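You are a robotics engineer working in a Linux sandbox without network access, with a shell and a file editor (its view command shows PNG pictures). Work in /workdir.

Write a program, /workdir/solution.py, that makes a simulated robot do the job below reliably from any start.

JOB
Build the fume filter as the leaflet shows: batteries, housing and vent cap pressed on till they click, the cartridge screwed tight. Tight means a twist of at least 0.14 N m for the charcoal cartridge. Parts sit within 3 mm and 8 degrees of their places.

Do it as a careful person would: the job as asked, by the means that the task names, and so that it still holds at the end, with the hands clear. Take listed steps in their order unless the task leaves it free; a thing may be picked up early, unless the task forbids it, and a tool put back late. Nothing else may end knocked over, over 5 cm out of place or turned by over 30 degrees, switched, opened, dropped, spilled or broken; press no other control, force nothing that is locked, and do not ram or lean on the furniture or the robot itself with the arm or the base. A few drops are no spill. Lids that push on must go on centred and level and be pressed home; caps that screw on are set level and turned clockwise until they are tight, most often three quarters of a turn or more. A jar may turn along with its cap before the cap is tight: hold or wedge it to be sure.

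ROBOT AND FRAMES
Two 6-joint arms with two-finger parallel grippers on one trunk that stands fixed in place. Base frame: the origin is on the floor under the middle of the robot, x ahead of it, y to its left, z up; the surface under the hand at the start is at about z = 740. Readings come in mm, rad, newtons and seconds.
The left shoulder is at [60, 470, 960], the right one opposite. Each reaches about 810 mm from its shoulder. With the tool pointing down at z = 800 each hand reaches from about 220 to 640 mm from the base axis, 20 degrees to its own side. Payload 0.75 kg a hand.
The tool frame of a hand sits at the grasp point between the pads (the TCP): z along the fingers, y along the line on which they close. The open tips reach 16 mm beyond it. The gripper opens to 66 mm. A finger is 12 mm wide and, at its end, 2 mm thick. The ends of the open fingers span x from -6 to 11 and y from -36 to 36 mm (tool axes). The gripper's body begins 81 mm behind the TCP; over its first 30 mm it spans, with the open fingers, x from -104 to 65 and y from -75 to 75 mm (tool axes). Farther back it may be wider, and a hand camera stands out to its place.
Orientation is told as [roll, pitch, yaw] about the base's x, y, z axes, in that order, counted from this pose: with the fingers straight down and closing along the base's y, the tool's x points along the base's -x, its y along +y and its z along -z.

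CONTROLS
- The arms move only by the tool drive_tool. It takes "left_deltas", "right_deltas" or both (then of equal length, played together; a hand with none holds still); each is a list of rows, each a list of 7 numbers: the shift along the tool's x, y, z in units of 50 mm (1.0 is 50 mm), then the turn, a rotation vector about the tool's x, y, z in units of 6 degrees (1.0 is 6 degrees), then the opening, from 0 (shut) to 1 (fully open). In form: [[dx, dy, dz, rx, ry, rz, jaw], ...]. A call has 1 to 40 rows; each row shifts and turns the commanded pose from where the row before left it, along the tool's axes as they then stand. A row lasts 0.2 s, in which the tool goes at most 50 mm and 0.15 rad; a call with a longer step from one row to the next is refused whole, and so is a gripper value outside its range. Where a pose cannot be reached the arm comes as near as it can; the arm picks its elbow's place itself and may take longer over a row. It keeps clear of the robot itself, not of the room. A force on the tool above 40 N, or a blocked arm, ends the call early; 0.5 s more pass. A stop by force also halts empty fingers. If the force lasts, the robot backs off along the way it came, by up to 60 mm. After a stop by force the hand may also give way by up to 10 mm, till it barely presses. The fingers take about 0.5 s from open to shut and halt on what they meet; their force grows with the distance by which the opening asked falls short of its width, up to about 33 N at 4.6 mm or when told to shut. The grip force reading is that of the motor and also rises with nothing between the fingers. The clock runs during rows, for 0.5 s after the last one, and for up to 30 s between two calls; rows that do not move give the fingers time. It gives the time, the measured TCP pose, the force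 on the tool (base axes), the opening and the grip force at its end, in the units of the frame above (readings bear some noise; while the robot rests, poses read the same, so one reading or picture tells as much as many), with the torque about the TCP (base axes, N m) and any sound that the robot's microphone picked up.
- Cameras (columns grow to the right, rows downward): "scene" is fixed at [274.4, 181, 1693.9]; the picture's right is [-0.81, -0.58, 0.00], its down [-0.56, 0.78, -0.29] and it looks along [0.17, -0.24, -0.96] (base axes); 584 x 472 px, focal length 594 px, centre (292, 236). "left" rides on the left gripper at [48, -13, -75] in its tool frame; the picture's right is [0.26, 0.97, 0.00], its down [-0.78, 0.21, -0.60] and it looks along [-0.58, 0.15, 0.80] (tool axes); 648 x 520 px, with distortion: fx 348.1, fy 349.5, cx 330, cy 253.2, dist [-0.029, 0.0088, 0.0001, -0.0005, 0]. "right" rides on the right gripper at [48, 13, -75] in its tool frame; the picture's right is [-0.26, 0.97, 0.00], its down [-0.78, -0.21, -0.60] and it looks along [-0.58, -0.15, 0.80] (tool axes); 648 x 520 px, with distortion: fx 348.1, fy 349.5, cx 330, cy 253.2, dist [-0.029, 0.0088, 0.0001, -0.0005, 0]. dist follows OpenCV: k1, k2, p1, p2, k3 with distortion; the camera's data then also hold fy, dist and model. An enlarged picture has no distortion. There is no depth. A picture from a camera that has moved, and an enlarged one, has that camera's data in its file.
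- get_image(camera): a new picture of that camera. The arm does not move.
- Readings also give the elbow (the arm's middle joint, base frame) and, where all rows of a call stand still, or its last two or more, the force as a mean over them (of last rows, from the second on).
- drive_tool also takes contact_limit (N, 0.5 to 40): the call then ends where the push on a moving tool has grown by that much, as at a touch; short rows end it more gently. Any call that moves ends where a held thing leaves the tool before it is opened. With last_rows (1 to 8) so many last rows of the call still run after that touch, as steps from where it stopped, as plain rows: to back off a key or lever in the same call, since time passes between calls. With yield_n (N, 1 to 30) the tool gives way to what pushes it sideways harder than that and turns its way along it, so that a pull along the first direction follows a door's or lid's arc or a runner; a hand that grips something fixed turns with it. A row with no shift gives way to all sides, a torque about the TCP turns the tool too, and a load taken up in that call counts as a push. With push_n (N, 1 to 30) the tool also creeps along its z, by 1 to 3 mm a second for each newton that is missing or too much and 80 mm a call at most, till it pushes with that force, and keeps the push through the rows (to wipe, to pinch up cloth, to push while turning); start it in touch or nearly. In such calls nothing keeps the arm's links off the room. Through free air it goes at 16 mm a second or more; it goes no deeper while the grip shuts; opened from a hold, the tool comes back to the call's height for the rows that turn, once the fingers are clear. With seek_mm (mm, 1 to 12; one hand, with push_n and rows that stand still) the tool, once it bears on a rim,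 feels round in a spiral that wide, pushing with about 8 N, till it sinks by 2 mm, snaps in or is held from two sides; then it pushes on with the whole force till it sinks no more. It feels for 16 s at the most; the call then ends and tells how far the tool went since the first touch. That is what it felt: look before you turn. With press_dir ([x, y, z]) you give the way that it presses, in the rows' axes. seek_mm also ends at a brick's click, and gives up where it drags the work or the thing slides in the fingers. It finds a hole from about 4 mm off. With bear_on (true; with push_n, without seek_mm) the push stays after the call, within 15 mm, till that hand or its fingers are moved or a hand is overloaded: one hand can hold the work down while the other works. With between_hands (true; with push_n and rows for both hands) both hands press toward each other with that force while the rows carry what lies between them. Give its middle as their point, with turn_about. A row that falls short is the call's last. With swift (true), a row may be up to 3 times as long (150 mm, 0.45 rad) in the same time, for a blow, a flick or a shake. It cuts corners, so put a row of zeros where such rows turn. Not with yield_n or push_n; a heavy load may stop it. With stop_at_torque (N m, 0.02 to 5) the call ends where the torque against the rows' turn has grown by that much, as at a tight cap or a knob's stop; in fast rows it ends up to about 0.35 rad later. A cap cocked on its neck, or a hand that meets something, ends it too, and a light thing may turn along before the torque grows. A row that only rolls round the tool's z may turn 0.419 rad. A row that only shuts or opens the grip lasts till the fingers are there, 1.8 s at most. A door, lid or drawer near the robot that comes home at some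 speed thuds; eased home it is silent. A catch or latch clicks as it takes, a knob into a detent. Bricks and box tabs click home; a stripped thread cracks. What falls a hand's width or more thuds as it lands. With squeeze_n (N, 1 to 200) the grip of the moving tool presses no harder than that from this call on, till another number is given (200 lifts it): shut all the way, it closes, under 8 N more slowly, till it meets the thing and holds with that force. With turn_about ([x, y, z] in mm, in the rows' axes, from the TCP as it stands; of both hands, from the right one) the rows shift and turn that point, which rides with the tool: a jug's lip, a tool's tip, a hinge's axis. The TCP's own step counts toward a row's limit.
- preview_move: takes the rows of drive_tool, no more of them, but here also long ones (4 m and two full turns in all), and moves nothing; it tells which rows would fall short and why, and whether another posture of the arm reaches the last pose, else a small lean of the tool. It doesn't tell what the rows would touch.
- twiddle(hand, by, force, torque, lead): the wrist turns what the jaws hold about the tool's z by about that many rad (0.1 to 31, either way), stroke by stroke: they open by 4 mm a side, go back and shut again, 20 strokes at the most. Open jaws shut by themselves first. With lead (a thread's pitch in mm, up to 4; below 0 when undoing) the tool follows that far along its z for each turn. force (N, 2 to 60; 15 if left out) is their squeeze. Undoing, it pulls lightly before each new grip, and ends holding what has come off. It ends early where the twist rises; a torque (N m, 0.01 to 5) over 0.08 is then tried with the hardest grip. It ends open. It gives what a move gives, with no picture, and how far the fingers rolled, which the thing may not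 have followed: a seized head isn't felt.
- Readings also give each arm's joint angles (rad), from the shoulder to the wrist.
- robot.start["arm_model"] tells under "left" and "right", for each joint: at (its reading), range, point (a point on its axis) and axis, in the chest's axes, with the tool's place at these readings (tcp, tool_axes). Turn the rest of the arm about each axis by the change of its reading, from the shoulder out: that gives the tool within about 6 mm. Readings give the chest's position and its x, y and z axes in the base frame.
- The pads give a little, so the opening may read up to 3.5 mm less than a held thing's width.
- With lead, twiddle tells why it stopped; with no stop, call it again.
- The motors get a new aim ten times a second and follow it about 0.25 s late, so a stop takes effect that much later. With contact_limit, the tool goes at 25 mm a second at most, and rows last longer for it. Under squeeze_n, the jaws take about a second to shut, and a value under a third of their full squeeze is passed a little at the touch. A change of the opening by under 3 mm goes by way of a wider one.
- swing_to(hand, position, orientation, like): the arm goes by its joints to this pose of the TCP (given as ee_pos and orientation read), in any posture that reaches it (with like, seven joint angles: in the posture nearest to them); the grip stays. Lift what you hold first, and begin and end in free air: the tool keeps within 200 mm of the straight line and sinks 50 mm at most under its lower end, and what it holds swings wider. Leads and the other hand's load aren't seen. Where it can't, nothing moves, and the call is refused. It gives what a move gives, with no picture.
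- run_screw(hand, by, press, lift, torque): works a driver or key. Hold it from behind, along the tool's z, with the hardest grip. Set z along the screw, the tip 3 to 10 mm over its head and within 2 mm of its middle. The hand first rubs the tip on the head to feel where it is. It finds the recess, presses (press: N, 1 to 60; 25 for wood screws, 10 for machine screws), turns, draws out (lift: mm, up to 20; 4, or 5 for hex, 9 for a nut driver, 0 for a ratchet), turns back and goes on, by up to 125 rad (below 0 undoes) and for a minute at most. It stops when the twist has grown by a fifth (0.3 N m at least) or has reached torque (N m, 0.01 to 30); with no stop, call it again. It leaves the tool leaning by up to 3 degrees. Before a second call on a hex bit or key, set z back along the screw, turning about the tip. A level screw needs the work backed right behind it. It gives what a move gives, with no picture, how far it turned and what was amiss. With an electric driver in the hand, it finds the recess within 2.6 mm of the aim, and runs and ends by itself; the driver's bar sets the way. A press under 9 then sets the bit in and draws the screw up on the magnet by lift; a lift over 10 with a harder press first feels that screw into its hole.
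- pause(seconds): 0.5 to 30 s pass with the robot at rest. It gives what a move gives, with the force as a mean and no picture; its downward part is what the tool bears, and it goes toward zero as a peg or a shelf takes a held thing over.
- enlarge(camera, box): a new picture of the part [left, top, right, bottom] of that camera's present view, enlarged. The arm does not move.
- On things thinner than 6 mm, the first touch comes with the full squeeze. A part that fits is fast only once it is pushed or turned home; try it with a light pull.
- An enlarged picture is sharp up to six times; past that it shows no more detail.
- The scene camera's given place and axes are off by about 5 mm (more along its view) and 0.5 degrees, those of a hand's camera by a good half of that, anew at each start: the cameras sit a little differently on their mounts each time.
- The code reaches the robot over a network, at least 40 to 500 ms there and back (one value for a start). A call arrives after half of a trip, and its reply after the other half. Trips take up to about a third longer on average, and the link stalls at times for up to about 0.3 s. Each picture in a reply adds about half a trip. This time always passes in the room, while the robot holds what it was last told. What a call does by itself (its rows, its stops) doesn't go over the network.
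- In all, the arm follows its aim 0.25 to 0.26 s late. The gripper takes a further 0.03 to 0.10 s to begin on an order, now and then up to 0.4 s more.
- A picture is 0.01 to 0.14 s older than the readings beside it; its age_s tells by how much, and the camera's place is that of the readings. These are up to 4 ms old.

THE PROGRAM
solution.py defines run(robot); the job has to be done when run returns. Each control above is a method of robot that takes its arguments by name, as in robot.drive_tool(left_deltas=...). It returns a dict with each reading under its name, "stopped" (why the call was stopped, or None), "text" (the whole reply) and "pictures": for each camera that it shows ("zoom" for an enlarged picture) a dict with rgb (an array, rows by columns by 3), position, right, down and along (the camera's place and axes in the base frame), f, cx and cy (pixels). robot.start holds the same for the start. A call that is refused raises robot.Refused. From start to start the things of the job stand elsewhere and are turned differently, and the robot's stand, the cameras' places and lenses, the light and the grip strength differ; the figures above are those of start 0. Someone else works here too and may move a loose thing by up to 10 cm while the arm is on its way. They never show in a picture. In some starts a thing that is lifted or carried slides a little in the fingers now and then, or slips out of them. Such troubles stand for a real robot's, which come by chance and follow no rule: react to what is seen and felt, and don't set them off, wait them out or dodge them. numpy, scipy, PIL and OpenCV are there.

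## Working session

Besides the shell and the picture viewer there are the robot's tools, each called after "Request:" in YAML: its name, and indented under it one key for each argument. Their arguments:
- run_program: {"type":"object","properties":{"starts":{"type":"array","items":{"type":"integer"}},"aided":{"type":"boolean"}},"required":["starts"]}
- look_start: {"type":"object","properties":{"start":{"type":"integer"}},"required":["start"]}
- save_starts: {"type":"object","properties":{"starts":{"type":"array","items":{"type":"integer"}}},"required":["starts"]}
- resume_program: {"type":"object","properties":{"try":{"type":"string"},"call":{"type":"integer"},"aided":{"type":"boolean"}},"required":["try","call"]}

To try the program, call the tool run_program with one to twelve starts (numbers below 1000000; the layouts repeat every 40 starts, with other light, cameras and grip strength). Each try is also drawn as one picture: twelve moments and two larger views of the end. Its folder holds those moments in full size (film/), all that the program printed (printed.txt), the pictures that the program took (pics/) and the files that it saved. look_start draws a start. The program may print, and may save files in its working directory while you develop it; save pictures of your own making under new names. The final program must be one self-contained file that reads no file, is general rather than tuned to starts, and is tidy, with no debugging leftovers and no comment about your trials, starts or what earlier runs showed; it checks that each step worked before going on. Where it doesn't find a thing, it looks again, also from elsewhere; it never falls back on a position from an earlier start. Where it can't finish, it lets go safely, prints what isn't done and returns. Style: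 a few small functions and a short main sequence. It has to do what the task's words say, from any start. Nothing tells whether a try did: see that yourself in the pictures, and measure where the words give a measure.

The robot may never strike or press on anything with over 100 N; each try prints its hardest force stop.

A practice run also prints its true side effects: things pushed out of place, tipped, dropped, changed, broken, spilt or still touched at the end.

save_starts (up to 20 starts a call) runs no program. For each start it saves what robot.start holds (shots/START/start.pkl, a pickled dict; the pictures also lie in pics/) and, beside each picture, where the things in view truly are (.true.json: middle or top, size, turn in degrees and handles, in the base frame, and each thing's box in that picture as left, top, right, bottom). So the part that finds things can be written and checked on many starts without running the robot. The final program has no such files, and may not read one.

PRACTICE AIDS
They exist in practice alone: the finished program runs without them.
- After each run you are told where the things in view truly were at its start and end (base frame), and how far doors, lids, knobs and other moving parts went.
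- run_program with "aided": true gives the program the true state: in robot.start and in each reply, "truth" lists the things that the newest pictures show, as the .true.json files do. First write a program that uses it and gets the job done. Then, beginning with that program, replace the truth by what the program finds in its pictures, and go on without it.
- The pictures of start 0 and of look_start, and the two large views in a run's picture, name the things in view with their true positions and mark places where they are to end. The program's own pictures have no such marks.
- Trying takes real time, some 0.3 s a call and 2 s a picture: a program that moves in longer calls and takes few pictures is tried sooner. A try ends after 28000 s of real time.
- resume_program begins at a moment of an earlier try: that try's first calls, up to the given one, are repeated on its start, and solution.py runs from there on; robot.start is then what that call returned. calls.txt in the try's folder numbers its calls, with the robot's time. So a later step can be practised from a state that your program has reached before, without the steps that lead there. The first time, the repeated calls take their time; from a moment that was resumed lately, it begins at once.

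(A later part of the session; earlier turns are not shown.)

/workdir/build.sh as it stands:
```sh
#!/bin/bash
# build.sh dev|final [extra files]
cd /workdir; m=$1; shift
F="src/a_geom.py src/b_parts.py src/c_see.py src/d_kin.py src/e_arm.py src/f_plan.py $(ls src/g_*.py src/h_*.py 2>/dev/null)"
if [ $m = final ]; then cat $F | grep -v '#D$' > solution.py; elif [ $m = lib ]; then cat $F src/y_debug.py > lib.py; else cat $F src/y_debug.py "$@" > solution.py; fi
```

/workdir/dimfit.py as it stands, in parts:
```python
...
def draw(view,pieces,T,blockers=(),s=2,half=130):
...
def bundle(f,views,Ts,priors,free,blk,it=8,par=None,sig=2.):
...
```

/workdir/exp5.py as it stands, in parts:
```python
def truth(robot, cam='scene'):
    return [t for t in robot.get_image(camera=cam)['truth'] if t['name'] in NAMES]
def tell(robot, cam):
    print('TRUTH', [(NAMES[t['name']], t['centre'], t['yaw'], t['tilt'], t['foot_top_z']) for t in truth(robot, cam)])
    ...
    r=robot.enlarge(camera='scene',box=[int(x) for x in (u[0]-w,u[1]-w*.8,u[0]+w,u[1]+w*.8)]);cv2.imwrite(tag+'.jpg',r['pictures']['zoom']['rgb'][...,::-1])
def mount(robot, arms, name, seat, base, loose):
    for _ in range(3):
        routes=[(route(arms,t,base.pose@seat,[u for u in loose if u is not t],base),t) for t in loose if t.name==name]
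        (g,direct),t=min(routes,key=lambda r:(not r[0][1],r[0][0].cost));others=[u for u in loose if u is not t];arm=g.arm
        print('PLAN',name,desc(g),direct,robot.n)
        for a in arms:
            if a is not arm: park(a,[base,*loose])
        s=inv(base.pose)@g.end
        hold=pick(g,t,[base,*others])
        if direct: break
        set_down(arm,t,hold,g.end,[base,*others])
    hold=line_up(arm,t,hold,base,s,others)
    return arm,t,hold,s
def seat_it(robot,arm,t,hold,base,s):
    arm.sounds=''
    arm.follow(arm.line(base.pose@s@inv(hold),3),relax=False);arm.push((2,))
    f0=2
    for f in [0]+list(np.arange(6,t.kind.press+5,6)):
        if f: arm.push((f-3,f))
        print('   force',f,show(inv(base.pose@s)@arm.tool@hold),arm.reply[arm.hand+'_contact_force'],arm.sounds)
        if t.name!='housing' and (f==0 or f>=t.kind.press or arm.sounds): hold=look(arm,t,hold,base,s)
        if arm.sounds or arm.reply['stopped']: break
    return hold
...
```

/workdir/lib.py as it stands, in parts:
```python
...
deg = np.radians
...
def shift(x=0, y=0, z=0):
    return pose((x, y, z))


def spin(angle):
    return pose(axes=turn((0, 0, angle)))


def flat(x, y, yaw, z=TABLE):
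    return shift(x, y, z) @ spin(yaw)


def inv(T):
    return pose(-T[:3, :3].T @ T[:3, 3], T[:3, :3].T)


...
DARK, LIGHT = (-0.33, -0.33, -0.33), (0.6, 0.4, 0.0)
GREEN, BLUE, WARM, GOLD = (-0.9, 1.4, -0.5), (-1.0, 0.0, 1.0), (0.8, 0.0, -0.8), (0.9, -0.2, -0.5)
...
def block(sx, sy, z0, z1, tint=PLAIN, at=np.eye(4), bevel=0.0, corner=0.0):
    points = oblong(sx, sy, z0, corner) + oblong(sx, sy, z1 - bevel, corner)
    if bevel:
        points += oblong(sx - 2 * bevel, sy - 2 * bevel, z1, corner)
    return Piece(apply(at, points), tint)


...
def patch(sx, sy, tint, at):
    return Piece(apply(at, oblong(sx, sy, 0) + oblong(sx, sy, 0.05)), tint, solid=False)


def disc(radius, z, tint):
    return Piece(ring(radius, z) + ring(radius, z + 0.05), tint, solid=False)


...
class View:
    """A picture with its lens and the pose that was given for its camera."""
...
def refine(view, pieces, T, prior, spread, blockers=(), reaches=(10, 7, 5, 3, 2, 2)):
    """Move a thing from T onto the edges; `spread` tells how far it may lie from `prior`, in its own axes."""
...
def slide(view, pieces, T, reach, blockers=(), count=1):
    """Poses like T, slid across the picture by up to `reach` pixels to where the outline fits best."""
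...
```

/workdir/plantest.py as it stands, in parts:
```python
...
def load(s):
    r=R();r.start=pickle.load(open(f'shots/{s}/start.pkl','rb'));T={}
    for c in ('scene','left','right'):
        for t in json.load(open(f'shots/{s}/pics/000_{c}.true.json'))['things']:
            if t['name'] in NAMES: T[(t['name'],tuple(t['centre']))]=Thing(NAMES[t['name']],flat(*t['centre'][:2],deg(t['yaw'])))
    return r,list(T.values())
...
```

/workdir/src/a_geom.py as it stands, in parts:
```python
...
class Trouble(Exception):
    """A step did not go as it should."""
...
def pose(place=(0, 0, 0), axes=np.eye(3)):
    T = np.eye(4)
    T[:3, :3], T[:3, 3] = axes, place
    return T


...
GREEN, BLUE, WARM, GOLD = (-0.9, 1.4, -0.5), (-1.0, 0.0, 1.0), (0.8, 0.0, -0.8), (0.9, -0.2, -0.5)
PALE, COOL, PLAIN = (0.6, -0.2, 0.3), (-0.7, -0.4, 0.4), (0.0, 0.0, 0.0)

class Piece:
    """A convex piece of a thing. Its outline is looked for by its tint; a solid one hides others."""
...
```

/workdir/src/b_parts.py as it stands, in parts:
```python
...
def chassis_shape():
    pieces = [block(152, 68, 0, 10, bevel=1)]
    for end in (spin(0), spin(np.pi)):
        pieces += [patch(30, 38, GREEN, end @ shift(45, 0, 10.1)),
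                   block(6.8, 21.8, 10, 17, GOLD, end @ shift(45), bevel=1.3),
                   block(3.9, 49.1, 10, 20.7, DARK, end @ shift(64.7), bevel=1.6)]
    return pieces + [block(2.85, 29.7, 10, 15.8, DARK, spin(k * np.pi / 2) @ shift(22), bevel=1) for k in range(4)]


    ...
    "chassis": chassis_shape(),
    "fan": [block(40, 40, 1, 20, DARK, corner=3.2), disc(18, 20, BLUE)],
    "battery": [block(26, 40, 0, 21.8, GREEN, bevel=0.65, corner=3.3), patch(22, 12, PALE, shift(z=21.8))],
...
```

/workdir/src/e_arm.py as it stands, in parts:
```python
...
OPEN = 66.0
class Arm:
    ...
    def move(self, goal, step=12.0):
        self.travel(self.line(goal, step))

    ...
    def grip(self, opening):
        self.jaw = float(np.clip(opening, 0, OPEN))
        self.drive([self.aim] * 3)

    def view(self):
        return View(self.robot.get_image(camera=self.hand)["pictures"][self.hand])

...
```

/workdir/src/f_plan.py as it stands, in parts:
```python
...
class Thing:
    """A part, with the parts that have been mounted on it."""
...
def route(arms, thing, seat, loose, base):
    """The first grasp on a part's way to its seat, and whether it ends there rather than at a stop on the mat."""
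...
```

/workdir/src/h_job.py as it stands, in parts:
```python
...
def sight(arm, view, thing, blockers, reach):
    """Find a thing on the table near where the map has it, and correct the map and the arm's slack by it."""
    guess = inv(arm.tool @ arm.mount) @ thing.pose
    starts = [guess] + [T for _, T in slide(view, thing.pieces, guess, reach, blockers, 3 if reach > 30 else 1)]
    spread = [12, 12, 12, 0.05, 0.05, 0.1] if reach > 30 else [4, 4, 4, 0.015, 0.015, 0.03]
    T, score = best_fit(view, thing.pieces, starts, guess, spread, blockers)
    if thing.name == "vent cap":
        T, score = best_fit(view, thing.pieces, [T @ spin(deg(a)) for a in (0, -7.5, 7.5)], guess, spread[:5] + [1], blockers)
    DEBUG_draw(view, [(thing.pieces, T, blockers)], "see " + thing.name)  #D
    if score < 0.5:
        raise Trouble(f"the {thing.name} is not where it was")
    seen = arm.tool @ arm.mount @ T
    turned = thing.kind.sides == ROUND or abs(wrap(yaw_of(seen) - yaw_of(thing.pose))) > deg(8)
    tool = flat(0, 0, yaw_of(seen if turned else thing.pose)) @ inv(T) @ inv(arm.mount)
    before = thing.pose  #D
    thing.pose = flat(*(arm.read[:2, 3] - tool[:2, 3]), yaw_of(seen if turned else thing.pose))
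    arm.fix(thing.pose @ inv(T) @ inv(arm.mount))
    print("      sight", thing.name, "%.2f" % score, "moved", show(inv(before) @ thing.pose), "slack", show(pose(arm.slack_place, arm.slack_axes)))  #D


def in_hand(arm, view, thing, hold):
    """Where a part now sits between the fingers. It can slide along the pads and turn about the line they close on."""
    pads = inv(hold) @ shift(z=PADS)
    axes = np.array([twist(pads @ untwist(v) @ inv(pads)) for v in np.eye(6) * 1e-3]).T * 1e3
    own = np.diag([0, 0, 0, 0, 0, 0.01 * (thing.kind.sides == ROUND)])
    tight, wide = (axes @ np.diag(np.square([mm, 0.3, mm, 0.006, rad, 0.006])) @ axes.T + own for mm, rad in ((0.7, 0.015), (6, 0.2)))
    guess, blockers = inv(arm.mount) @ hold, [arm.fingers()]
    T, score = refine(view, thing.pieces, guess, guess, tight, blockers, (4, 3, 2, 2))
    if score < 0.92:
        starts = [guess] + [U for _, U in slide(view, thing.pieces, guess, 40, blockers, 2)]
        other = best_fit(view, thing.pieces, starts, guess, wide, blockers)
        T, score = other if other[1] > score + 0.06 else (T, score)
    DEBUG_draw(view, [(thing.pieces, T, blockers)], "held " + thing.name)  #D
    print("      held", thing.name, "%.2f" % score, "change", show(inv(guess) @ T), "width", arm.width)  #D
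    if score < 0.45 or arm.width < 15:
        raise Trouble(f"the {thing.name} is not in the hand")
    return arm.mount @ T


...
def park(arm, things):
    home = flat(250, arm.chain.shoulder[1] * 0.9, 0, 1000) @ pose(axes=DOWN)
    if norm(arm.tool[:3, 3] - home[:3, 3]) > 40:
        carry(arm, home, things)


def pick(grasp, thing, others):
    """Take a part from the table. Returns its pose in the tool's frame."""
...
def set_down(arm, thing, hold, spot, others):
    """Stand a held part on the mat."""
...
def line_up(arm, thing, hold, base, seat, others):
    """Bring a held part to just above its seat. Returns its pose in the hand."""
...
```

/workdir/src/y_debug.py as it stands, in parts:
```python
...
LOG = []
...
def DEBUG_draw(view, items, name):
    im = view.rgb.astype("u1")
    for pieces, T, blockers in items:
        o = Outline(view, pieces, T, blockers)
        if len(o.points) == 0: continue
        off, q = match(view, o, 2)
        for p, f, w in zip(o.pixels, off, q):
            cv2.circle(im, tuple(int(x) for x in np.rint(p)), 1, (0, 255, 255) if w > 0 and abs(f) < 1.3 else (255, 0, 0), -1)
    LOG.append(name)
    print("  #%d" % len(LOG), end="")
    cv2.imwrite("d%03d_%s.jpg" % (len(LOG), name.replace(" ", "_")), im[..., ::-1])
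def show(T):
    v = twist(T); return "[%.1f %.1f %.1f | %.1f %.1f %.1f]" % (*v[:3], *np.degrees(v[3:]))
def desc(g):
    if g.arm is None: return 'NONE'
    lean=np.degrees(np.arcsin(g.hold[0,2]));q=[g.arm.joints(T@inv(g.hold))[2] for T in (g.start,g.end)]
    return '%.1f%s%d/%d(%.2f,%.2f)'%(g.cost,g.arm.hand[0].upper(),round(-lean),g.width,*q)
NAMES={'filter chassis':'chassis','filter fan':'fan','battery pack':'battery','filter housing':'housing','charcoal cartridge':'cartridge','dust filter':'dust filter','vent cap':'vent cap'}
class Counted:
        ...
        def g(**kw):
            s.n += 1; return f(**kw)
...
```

View /workdir/tmp/a.png

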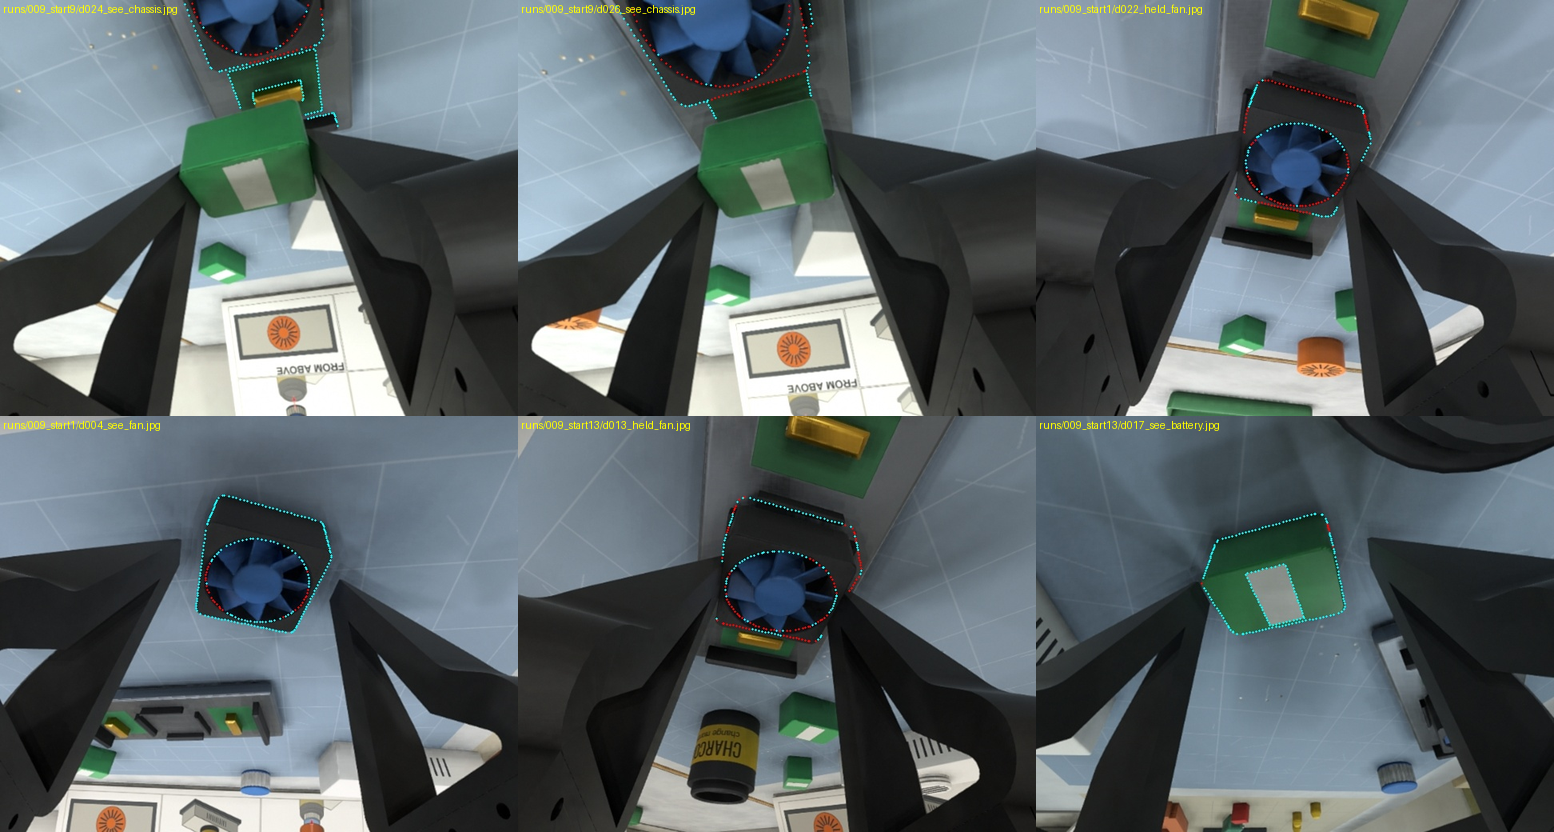

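```bash
cd /workdir && cat dimfit.py; python3 - <<'EOF'
from PIL import Image
import glob
fs=sorted(glob.glob('runs/009_start1/pics/*_left.png'));print(fs)
a=Image.open(fs[4]).crop((220,80,460,290)).resize((720,630),Image.BICUBIC)
import numpy as np
b=Image.fromarray((np.clip((np.asarray(a)/255.)**0.5,0,1)*255).astype('u1'))
m=Image.new('RGB',(1440,630));m.paste(a,(0,0));m.paste(b,(720,0));m.save('tmp/a.png')
EOF
```

```text
import pickle,sys
exec(open('src/a_geom.py').read());exec(open('src/c_see.py').read())
np.set_printoptions(precision=2,suppress=True,linewidth=200)
SIDE=pose(axes=turn((np.pi/2,0,0)))
def chassis(h=10,px=30,py=38,gx=7,gy=22,gh=17,gb=1.5,gp=45,rp=22,rw=3,rl=30,rh=16,rb=1,bp=65.5,bw=4,bl=50,bh=21,bb=1.4,pp=45):
    P=[block(152,68,0,h,bevel=1)]
    for k in (0,1):
        S=spin(k*np.pi)
        P+=[patch(px,py,GREEN,S@shift(pp,0,h+.1)),block(gx,gy,h,gh,GOLD,S@shift(gp),gb),block(bw,bl,h,bh,DARK,S@shift(bp),bb)]
    return P+[block(rw,rl,h,rh,DARK,spin(k*np.pi/2)@shift(rp),rb) for k in range(4)]
def fan(c=3,hub=8.2,hz=19,hole=18,h=20): return [block(40,40,0,h,DARK,corner=c),disc(hole,h,DARK)],[disc(hub,hz,BLUE)]
def battery(c=3,b=.6,lx=23,ly=12,h=22,sx=26): return [block(sx,40,0,h,GREEN,bevel=b,corner=c),patch(lx,ly,PALE,shift(z=h))]
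def housing(h=30,nh=40,sw=2,l0=25,l1=24,l2=18,sp=4,vz=16,vl=14,vp=6,vw=2,wy=56):
    P=[block(140,wy,0,h,LIGHT),drum(16,h,nh-.2,bevel=1.2)]
    P+=[patch(l,sw,DARK,shift(0,sp*k,nh)) for k,l in zip(range(-2,3),(l2,l1,l0,l1,l2))]
    return P+[patch(vw,vl,DARK,spin(a)@shift(vp*k,-wy/2,vz)@SIDE) for k in range(-5,6) for a in (0,np.pi)]
def cartridge(r=25,h=49,b=.8,z0=12,z1=34,lr=21.5,lh=57): return [drum(r,0,h,DARK,b),drum(lr,h,lh,DARK,1),disc(r+.05,z0,WARM),disc(r+.05,z1,COOL)]
def dust(r=17,z=18,b=.5,h=20): return [drum(r,z,h,BLUE,b),drum(r-.3,2,z),drum(r,0,2,BLUE)]
def cap(r=25,h=25,b=.6,sp=14.5,sl=13,sw=2): return [drum(r,0,h,WARM,b)]+[patch(sl,sw,DARK,spin(k*np.pi/8)@shift(sp,0,h)) for k in range(16)]
_f=fan
def fan(c=3,hub=8.2,hz=20.05,hole=18,h=20): return [block(40,40,0,h,DARK,corner=c),disc(hub,hz,(0,.3,.5))]
import inspect
def defaults(f): return {k:v.default for k,v in inspect.signature(f).parameters.items()}
def fingers_mask(view):
    return None
def draw(view,pieces,T,blockers=(),s=2,half=130):
    o=Outline(view,pieces,T,blockers,gap=2.5)
    if not len(o.points): return np.zeros((2*half*s,2*half*s,3),'u1')
    c=o.pixels.mean(0);off,q=match(view,o,2)
    M=np.array([[s,0,(half-c[0])*s],[0,s,(half-c[1])*s]])
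    im=cv2.warpAffine(view.rgb.astype('u1'),M,(2*half*s,2*half*s),flags=cv2.INTER_CUBIC)
    for p,f,w in zip(o.pixels,off,q):
        u=M@np.r_[p,1];cv2.circle(im,tuple(np.rint(u).astype(int)),1,(0,255,255) if w>0 and abs(f)<1.3 else (255,0,0),-1)
    return im
def bundle(f,views,Ts,priors,free,blk,it=8,par=None,sig=2.):
    par=par or defaults(f);p0=dict(par)
    for k in range(it):
        P=f(**par);dP=[f(**{**par,n:par[n]+.01}) for n in free]
        H=np.eye(len(free))/sig**2;g=np.array([(p0[n]-par[n])/sig**2 for n in free]);res=[]
        for i,v in enumerate(views):
            Ts[i],sc=refine(v,P,Ts[i],priors[i][0],priors[i][1],blk[i],reaches=(4,3,2))
            o=Outline(v,P,Ts[i],blk[i],gap=2);reach=6 if k<3 else 3
            if len(o.points)<12: continue
            off,q=match(v,o,reach);J=leverage(v,o,Ts[i]);dr,ends,sh=o.debug
            A=[]
            for D in dP:
                D=[p for p in D if p.tint.any()]
                pts=np.array([D[w].points[e[0]]*(1-s)+D[w].points[e[1]]*s for w,e,s in zip(o.which,ends,sh)])
                A.append(np.sum((v.project(apply(Ts[i],pts))-o.pixels)*o.normals,1)/.01)
            A=np.array(A).T;w=q/(1+(off/(reach*.4))**2)**2
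            Hj=J.T@(J*w[:,None])+np.diag(1/np.array(priors[i][1])**2);B=A.T@(J*w[:,None]);Ki=B@np.linalg.inv(Hj)
            H+=A.T@(A*w[:,None])-Ki@B.T;g+=A.T@(w*off)-Ki@(J.T@(w*off));res.append(sc)
        d=np.linalg.solve(H,g)
        for n,x in zip(free,d): par[n]+=x
    print(f.__name__,{n:(round(par[n],2),round(s,2)) for n,s in zip(free,np.sqrt(np.diag(np.linalg.inv(H))).tolist())}.__repr__().replace('np.float64',''),np.array(res))
    return par
if __name__=='__main__':
    L=pickle.load(open('runs/004_start0/log.pkl','rb'))
    W={'filter chassis':(chassis,flat(424,88,deg(-176)),'h px py gx gy gh gb rp rw rl rh rb bp bw bl bh bb pp'),'filter fan':(fan,flat(285,28,deg(108)),'c hub hz h'),'dust filter':(dust,flat(381,178,0),'z h'),'battery pack':(battery,flat(431,-168,deg(161)),'c b lx ly h sx'),'filter housing':(housing,flat(572,159,deg(91)),'h nh sw l0 l1 l2 sp vz vl vp vw wy'),'charcoal cartridge':(cartridge,flat(457,-100,0),'h z0 z1 lr lh'),'vent cap':(cap,flat(567,-230,deg(59)),'h b sp sl sw')}
    rows=[]
    for n,(f,T,free) in W.items():
        views=[];Ts=[];pri=[];blk=[];G=[]
        for l in L:
            if l[0]!=n: continue
            v=View(l[2]);G0=inv(v.pose)@T;sp=[20,20,20,.08,.08,.08] if l[1]!='scenez' else [20,20,8,.01,.01,.05]
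            c=slide(v,f(),G0,70,count=3)
            U,sc=max((refine(v,f(),x[1],G0,sp) for x in c),key=lambda x:x[1])
            views.append(v);Ts.append(U);pri.append((G0,sp));blk.append(());G.append(G0)
        par=bundle(f,views,Ts,pri,free.split(),blk)
        for v,U,G0 in zip(views,Ts,G):
            E=v.pose@U@inv(T);print('    ',(v.pose@U)[:3,3]-T[:3,3],np.degrees(turn_of(E)))
        rows.append(np.hstack([cv2.resize(draw(v,f(**par),U,half=(200 if f in (chassis,housing) else 110)),(380,380),interpolation=cv2.INTER_AREA) for v,U in zip(views,Ts)][:4]))
    cv2.imwrite('tmp/a.png',np.vstack(rows[:4])[...,::-1]);cv2.imwrite('tmp/b.png',np.vstack(rows[4:])[...,::-1])
['runs/009_start1/pics/000_left.png', 'runs/009_start1/pics/006_left.png', 'runs/009_start1/pics/009_left.png', 'runs/009_start1/pics/011_left.png', 'runs/009_start1/pics/013_left.png', 'runs/009_start1/pics/018_left.png', 'runs/009_start1/pics/022_left.png', 'runs/009_start1/pics/024_left.png', 'runs/009_start1/pics/026_left.png', 'runs/009_start1/pics/029_left.png', 'runs/009_start1/pics/031_left.png', 'runs/009_start1/pics/033_left.png', 'runs/009_start1/pics/035_left.png', 'runs/009_start1/pics/038_left.png', 'runs/009_start1/pics/041_left.png']
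```

View /workdir/tmp/a.png

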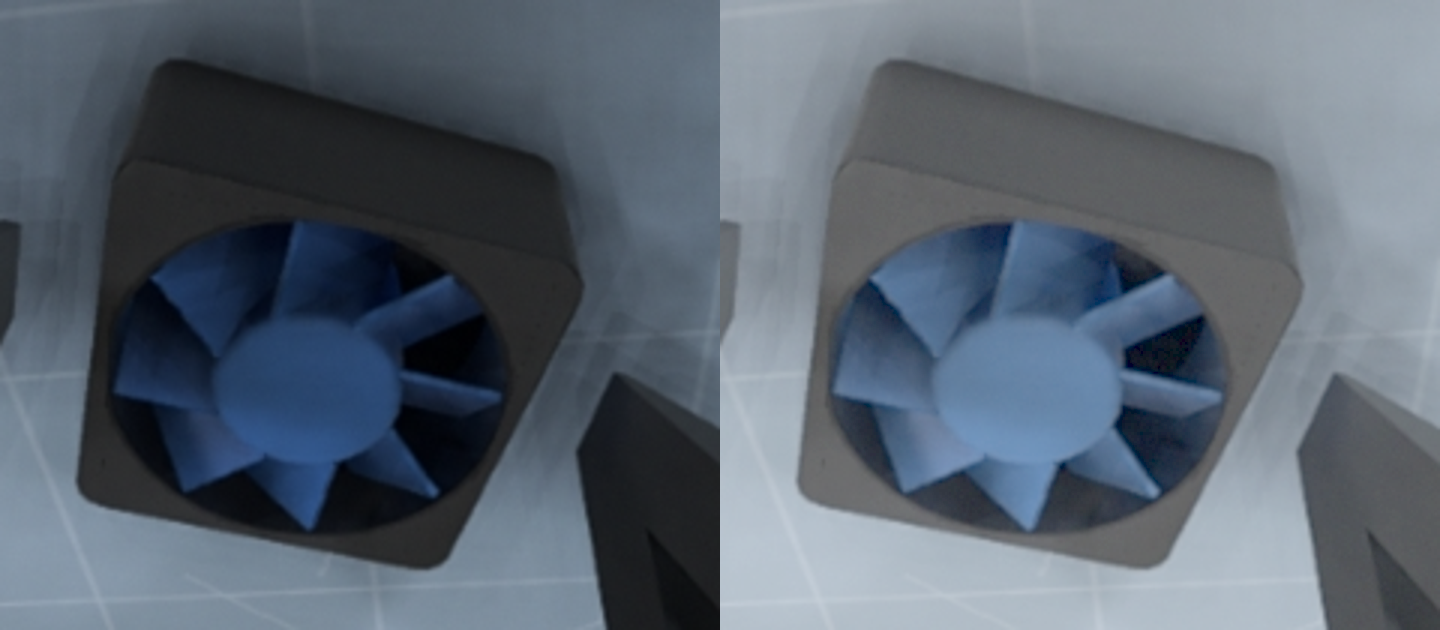

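```bash
cd /workdir && cat > dimfit2.py <<'EOF'
exec(open('dimfit.py').read().split("if __name__")[0])
def chassis(h=10,pb=1,sx=152,sy=68,ph=10.3,px=30,py=38,gx=6.8,gy=21.8,gh=17,gb=1.3,rp=22,rw=2.85,rl=29.7,rh=15.8,rb=1,bp=64.7,bw=3.9,bl=49.1,bh=20.7,bb=1.6):
    P=[block(sx,sy,0,h,WARM,bevel=pb)]
    for k in (0,1):
        S=spin(k*np.pi)
        P+=[patch(px,py,GREEN,S@shift(45,0,max(ph,h+.01))),block(gx,gy,ph,gh,GOLD,S@shift(45),gb),block(bw,bl,h,bh,DARK,S@shift(bp),bb)]
    return P+[block(rw,rl,h,rh,DARK,spin(k*np.pi/2)@shift(rp),rb) for k in range(4)]
def fan(c=3.2,hub=8.4,hz=20.05,hole=18,z0=.5,s=40): return [block(s,s,z0,20,DARK,corner=c),disc(hole,20,(-1,0,.3)),disc(hub,hz,(0,.4,.6))]
L=pickle.load(open('runs/004_start0/log.pkl','rb'))
W={'filter chassis':(chassis,flat(424,88,deg(-176)),'h sx sy ph px py gx gy gh rp rw rl rh bp bw bl bh'),'filter fan':(fan,flat(285,28,deg(108)),'c hub hz hole z0 s')}
rows=[]
for n,(f,T,free) in W.items():
    views=[];Ts=[];pri=[];blk=[];G=[]
    for l in L:
        if l[0]!=n: continue
        v=View(l[2]);G0=inv(v.pose)@T;sp=[20,20,20,.08,.08,.08] if l[1]!='scenez' else [20,20,8,.01,.01,.05]
        c=slide(v,f(),G0,70,count=3)
        U,sc=max((refine(v,f(),x[1],G0,sp) for x in c),key=lambda x:x[1])
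        views.append(v);Ts.append(U);pri.append((G0,sp));blk.append(());G.append(G0)
    par=bundle(f,views,Ts,pri,free.split(),blk)
    rows.append(np.hstack([cv2.resize(draw(v,f(**par),U,half=(200 if f in (chassis,housing) else 110)),(480,480),interpolation=cv2.INTER_AREA) for v,U in zip(views,Ts)][:4]))
cv2.imwrite('tmp/a.png',np.vstack(rows)[...,::-1])
EOF
python3 dimfit2.py
```

```text
chassis {'h': ((9.59), 0.72), 'sx': ((151.34), 0.12), 'sy': ((67.66), 0.09), 'ph': ((9.66), 0.71), 'px': ((30.03), 0.04), 'py': ((38.05), 0.05), 'gx': ((6.8), 0.06), 'gy': ((21.78), 0.07), 'gh': ((16.48), 0.72), 'rp': ((21.98), 0.02), 'rw': ((2.82), 0.04), 'rl': ((29.67), 0.07), 'rh': ((15.31), 0.71), 'bp': ((64.71), 0.03), 'bw': ((3.83), 0.04), 'bl': ((49.08), 0.08), 'bh': ((20.18), 0.71)} [0.75 0.68 0.67 0.84 0.64]
fan {'c': ((3.35), 0.1), 'hub': ((8.4), 2.0), 'hz': ((20.05), 2.0), 'hole': ((18.6), 0.16), 'z0': ((1.66), 0.22), 's': ((39.95), 0.33)} [0.91 1.   0.98 1.   1.  ]
```

View /workdir/tmp/a.png

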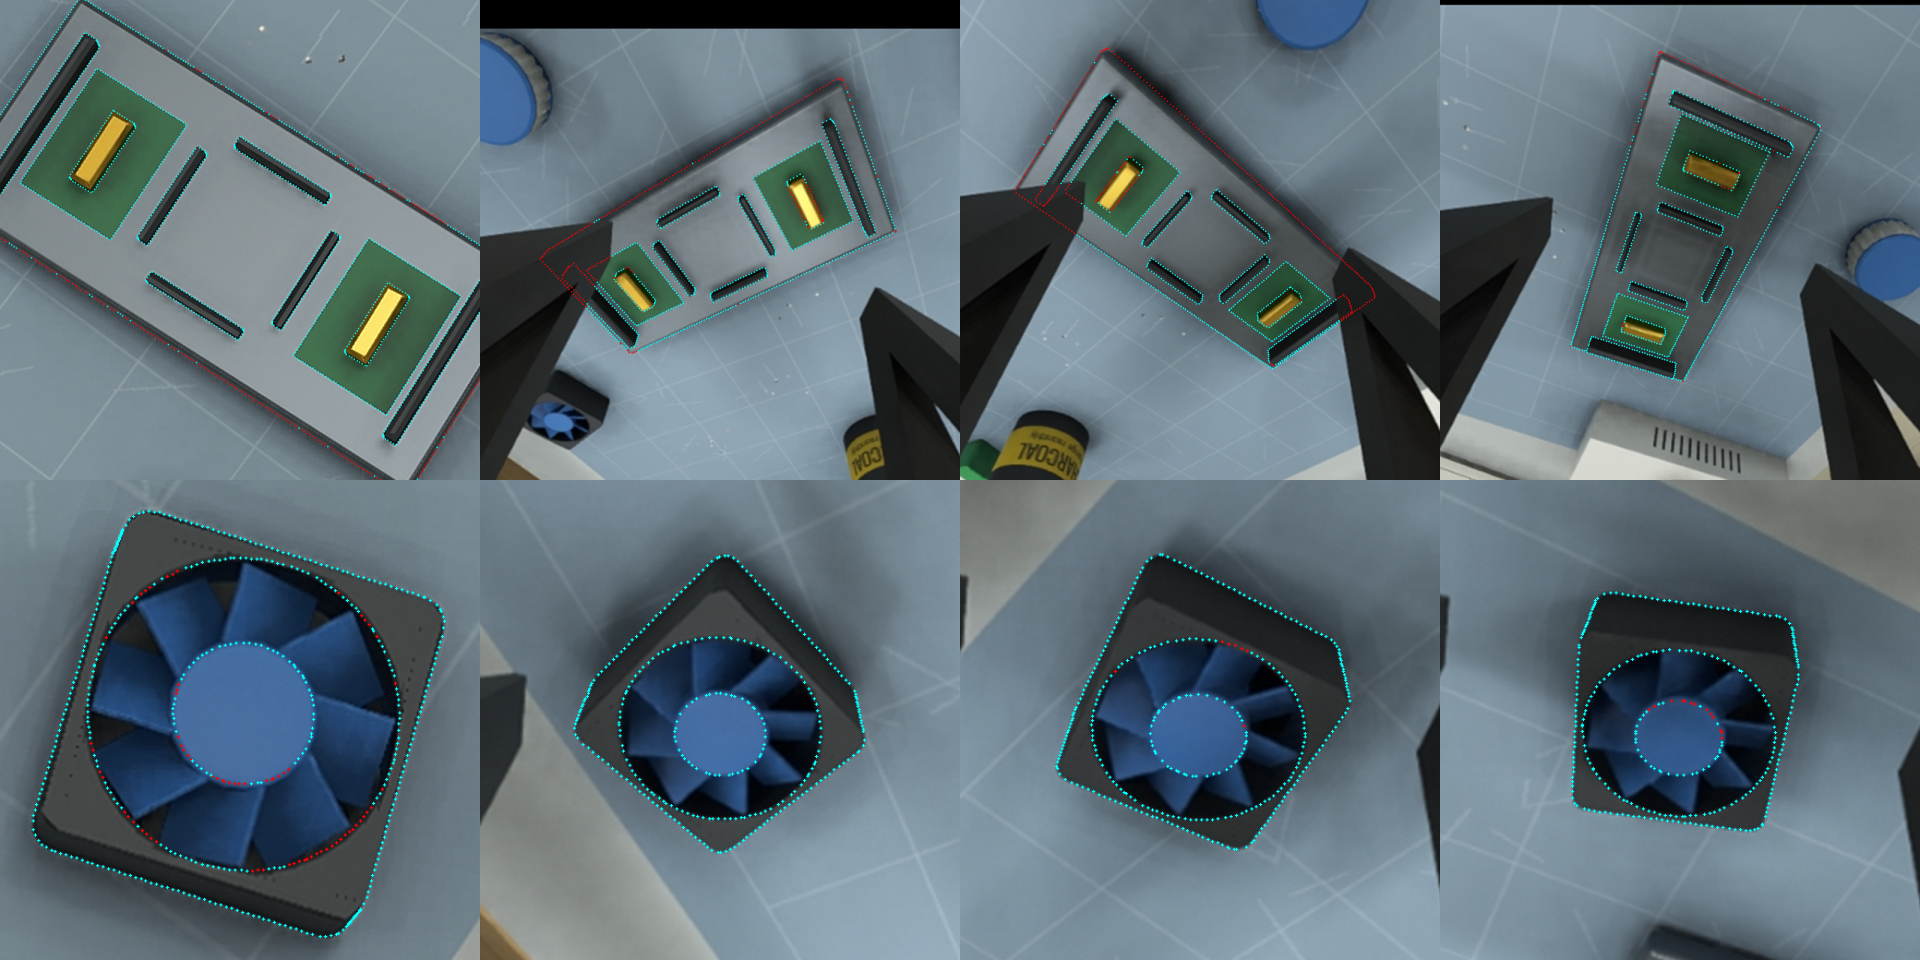

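```bash
cd /workdir && sed -i 's/def chassis(h=10,pb=1,/def chassis(z0=2.,h=10,pb=.7,/; s/P=\[block(sx,sy,0,h,WARM/P=[block(sx,sy,z0,h,WARM/; s/'"'"'h sx sy ph/'"'"'z0 sx sy ph/; s/ph=10.3/ph=10.1/' dimfit2.py && python3 dimfit2.py && python3 - <<'EOF'
import pickle,numpy as np
from PIL import Image
L=pickle.load(open('/workdir/runs/004_start0/log.pkl','rb'))
im=[l[2]['rgb'] for l in L if l[0]=='filter chassis']
a=Image.fromarray(im[2]).crop((150,0,450,200)).resize((900,600),Image.BICUBIC)
b=Image.open('/workdir/tmp/a.png').crop((960,0,1440,320)).resize((900,600),Image.BICUBIC)
m=Image.new('RGB',(1800,600));m.paste(a,(0,0));m.paste(b,(900,0));m.save('/workdir/tmp/b.png')
EOF
```

```text
chassis {'z0': ((4.08), 0.73), 'sx': ((151.24), 0.12), 'sy': ((67.52), 0.09), 'ph': ((10.12), 0.08), 'px': ((30.03), 0.04), 'py': ((38.05), 0.05), 'gx': ((6.79), 0.06), 'gy': ((21.78), 0.07), 'gh': ((16.92), 0.13), 'rp': ((21.98), 0.02), 'rw': ((2.81), 0.04), 'rl': ((29.67), 0.07), 'rh': ((15.77), 0.12), 'bp': ((64.71), 0.03), 'bw': ((3.82), 0.04), 'bl': ((49.07), 0.08), 'bh': ((20.63), 0.12)} [0.76 0.69 0.68 0.83 0.65]
fan {'c': ((3.35), 0.1), 'hub': ((8.4), 2.0), 'hz': ((20.05), 2.0), 'hole': ((18.6), 0.16), 'z0': ((1.66), 0.22), 's': ((39.95), 0.33)} [0.91 1.   0.98 1.   1.  ]
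```

View /workdir/tmp/b.png

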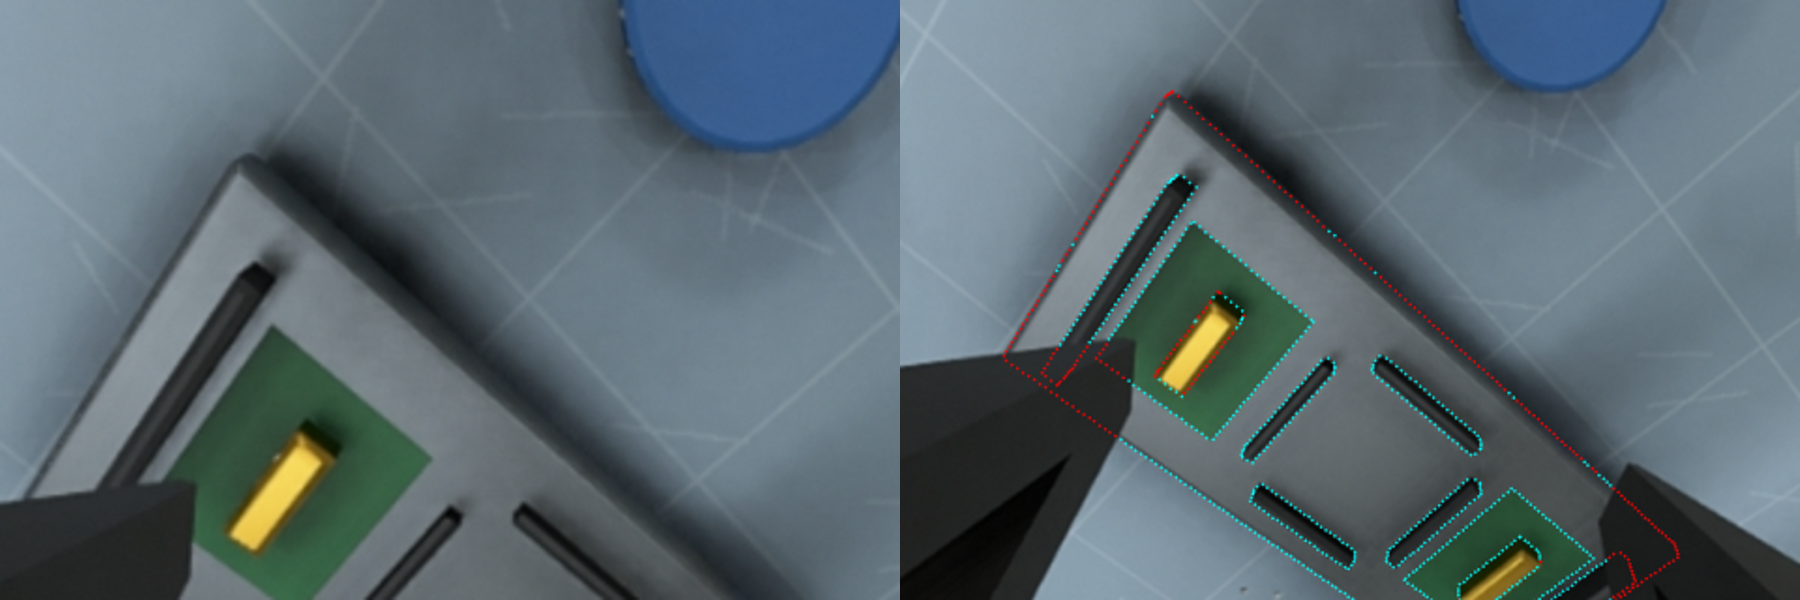

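```bash
cd /workdir && python3 - <<'EOF'
p='src/b_parts.py';s=open(p).read()
s=s.replace('pieces = [block(152, 68, 0, 10, bevel=1)]','pieces = [block(152, 68, 0, 9.5), patch(151, 67.2, GREY, shift(z=9.7))]')
s=s.replace('[block(40, 40, 1, 20, DARK, corner=3.2), disc(18, 20, BLUE)]','[block(40, 40, 1.5, 20, DARK, corner=3.3), disc(18.6, 20, (-1, 0, 0.3)), disc(8.4, 20, (0, 0.4, 0.6))]')
open(p,'w').write(s)
p='src/a_geom.py';s=open(p).read()
s=s.replace('PALE, COOL, PLAIN = (0.6, -0.2, 0.3), (-0.7, -0.4, 0.4), (0.0, 0.0, 0.0)','PALE, COOL, GREY, PLAIN = (0.6, -0.2, 0.3), (-0.7, -0.4, 0.4), (1.0, 0.1, -0.85), (0.0, 0.0, 0.0)')
open(p,'w').write(s)
p='src/h_job.py';s=open(p).read()
s=s.replace('''    if score < 0.5:
        raise Trouble(f"the {thing.name} is not where it was")''','''    if score < (0.5 if reach > 30 else 0.3):
        raise Trouble(f"the {thing.name} is not where it was")''')
s=s.replace('[4, 4, 4, 0.015, 0.015, 0.03]','[2, 2, 2, 0.01, 0.01, 0.015]')
s=s.replace('other[1] > score + 0.06','other[1] > score + 0.12')
s=s.replace('if score < 0.45 or arm.width < 15','if score < 0.3 or arm.width < 15')
open(p,'w').write(s)
p='src/y_debug.py';s=open(p).read()
s=s.replace('''    print("  #%d" % len(LOG), end="")''','''    print("  #%d" % len(LOG), end="")
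    pickle.dump((dict(rgb=cv2.imencode(".png", view.rgb.astype("u1"))[1], focal=view.focal, centre=view.centre, bend=view.bend, pose=view.pose),
                 [([(p.points, p.tint, p.solid) for p in pieces], T, [([(p.points, p.tint, p.solid) for p in b], U, m) for b, U, m in bl]) for pieces, T, bl in items]), open("e%03d.pkl" % len(LOG), "wb"))''')
s+='''
def DEBUG_load(path):
    d, items = pickle.load(open(path, "rb")); A = d["pose"]
    v = View(dict(rgb=cv2.imdecode(d["rgb"], 1), f=d["focal"][0], fy=d["focal"][1], cx=d["centre"][0], cy=d["centre"][1], dist=d["bend"], position=A[:3, 3], right=A[:3, 0], down=A[:3, 1], along=A[:3, 2]))
    P, T, bl = items[0]
    return v, [Piece(*p) for p in P], T, [([Piece(*p) for p in b], U, m) for b, U, m in bl]
'''
open(p,'w').write(s)
p='exp5.py';s=open(p).read()
a=s.index('def mount');b=s.index('def seat_it')
s=s[:a]+'''def resurvey(robot,arms,base,loose):
    for a in arms: park(a,[base,*loose])
    T=[t for t in truth(robot) if t['foot_top_z'][0]<745]
    loose[:]=[Thing(NAMES[t['name']],flat(*t['centre'][:2],deg(t['yaw']))) for t in T if 'chassis' not in t['name']]
    t=[t for t in T if 'chassis' in t['name']][0];base.pose=flat(*t['centre'][:2],deg(t['yaw']))
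def mount(robot, arms, name, seat, base, loose):
    for _ in range(5):
      try:
        routes=[(route(arms,t,base.pose@seat,[u for u in loose if u is not t],base),t) for t in loose if t.name==name]
        (g,direct),t=min(routes,key=lambda r:(not r[0][1],r[0][0].cost));others=[u for u in loose if u is not t];arm=g.arm
        print('PLAN',name,desc(g),direct,robot.n)
        for a in arms:
            if a is not arm: park(a,[base,*loose])
        s=inv(base.pose)@g.end
        hold=pick(g,t,[base,*others])
        if direct:
            hold=line_up(arm,t,hold,base,s,others)
            return arm,t,hold,s
        set_down(arm,t,hold,g.end,[base,*others])
      except Trouble as e:
        print('TROUBLE',e,arm.width);tell(robot,arm.hand)
        if arm.jaw==0 and arm.width>15: raise
        arm.grip(OPEN);arm.move(shift(z=50)@arm.tool);resurvey(robot,arms,base,loose)
'''+s[b:]
open(p,'w').write(s)
EOF
./build.sh dev exp5.py; ./build.sh lib; python3 -c "import solution"; cat > log.sh <<'EOF'
#!/bin/bash
# log.sh run [pattern]: compact log
grep -E "${2:-PLAN|TROUBLE|TRUTH|force|>>|Error|CHECK|DONE}" /workdir/runs/$1/printed.txt | cut -c1-${3:-200}
EOF
chmod +x log.sh
```

```text
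(no output)
```

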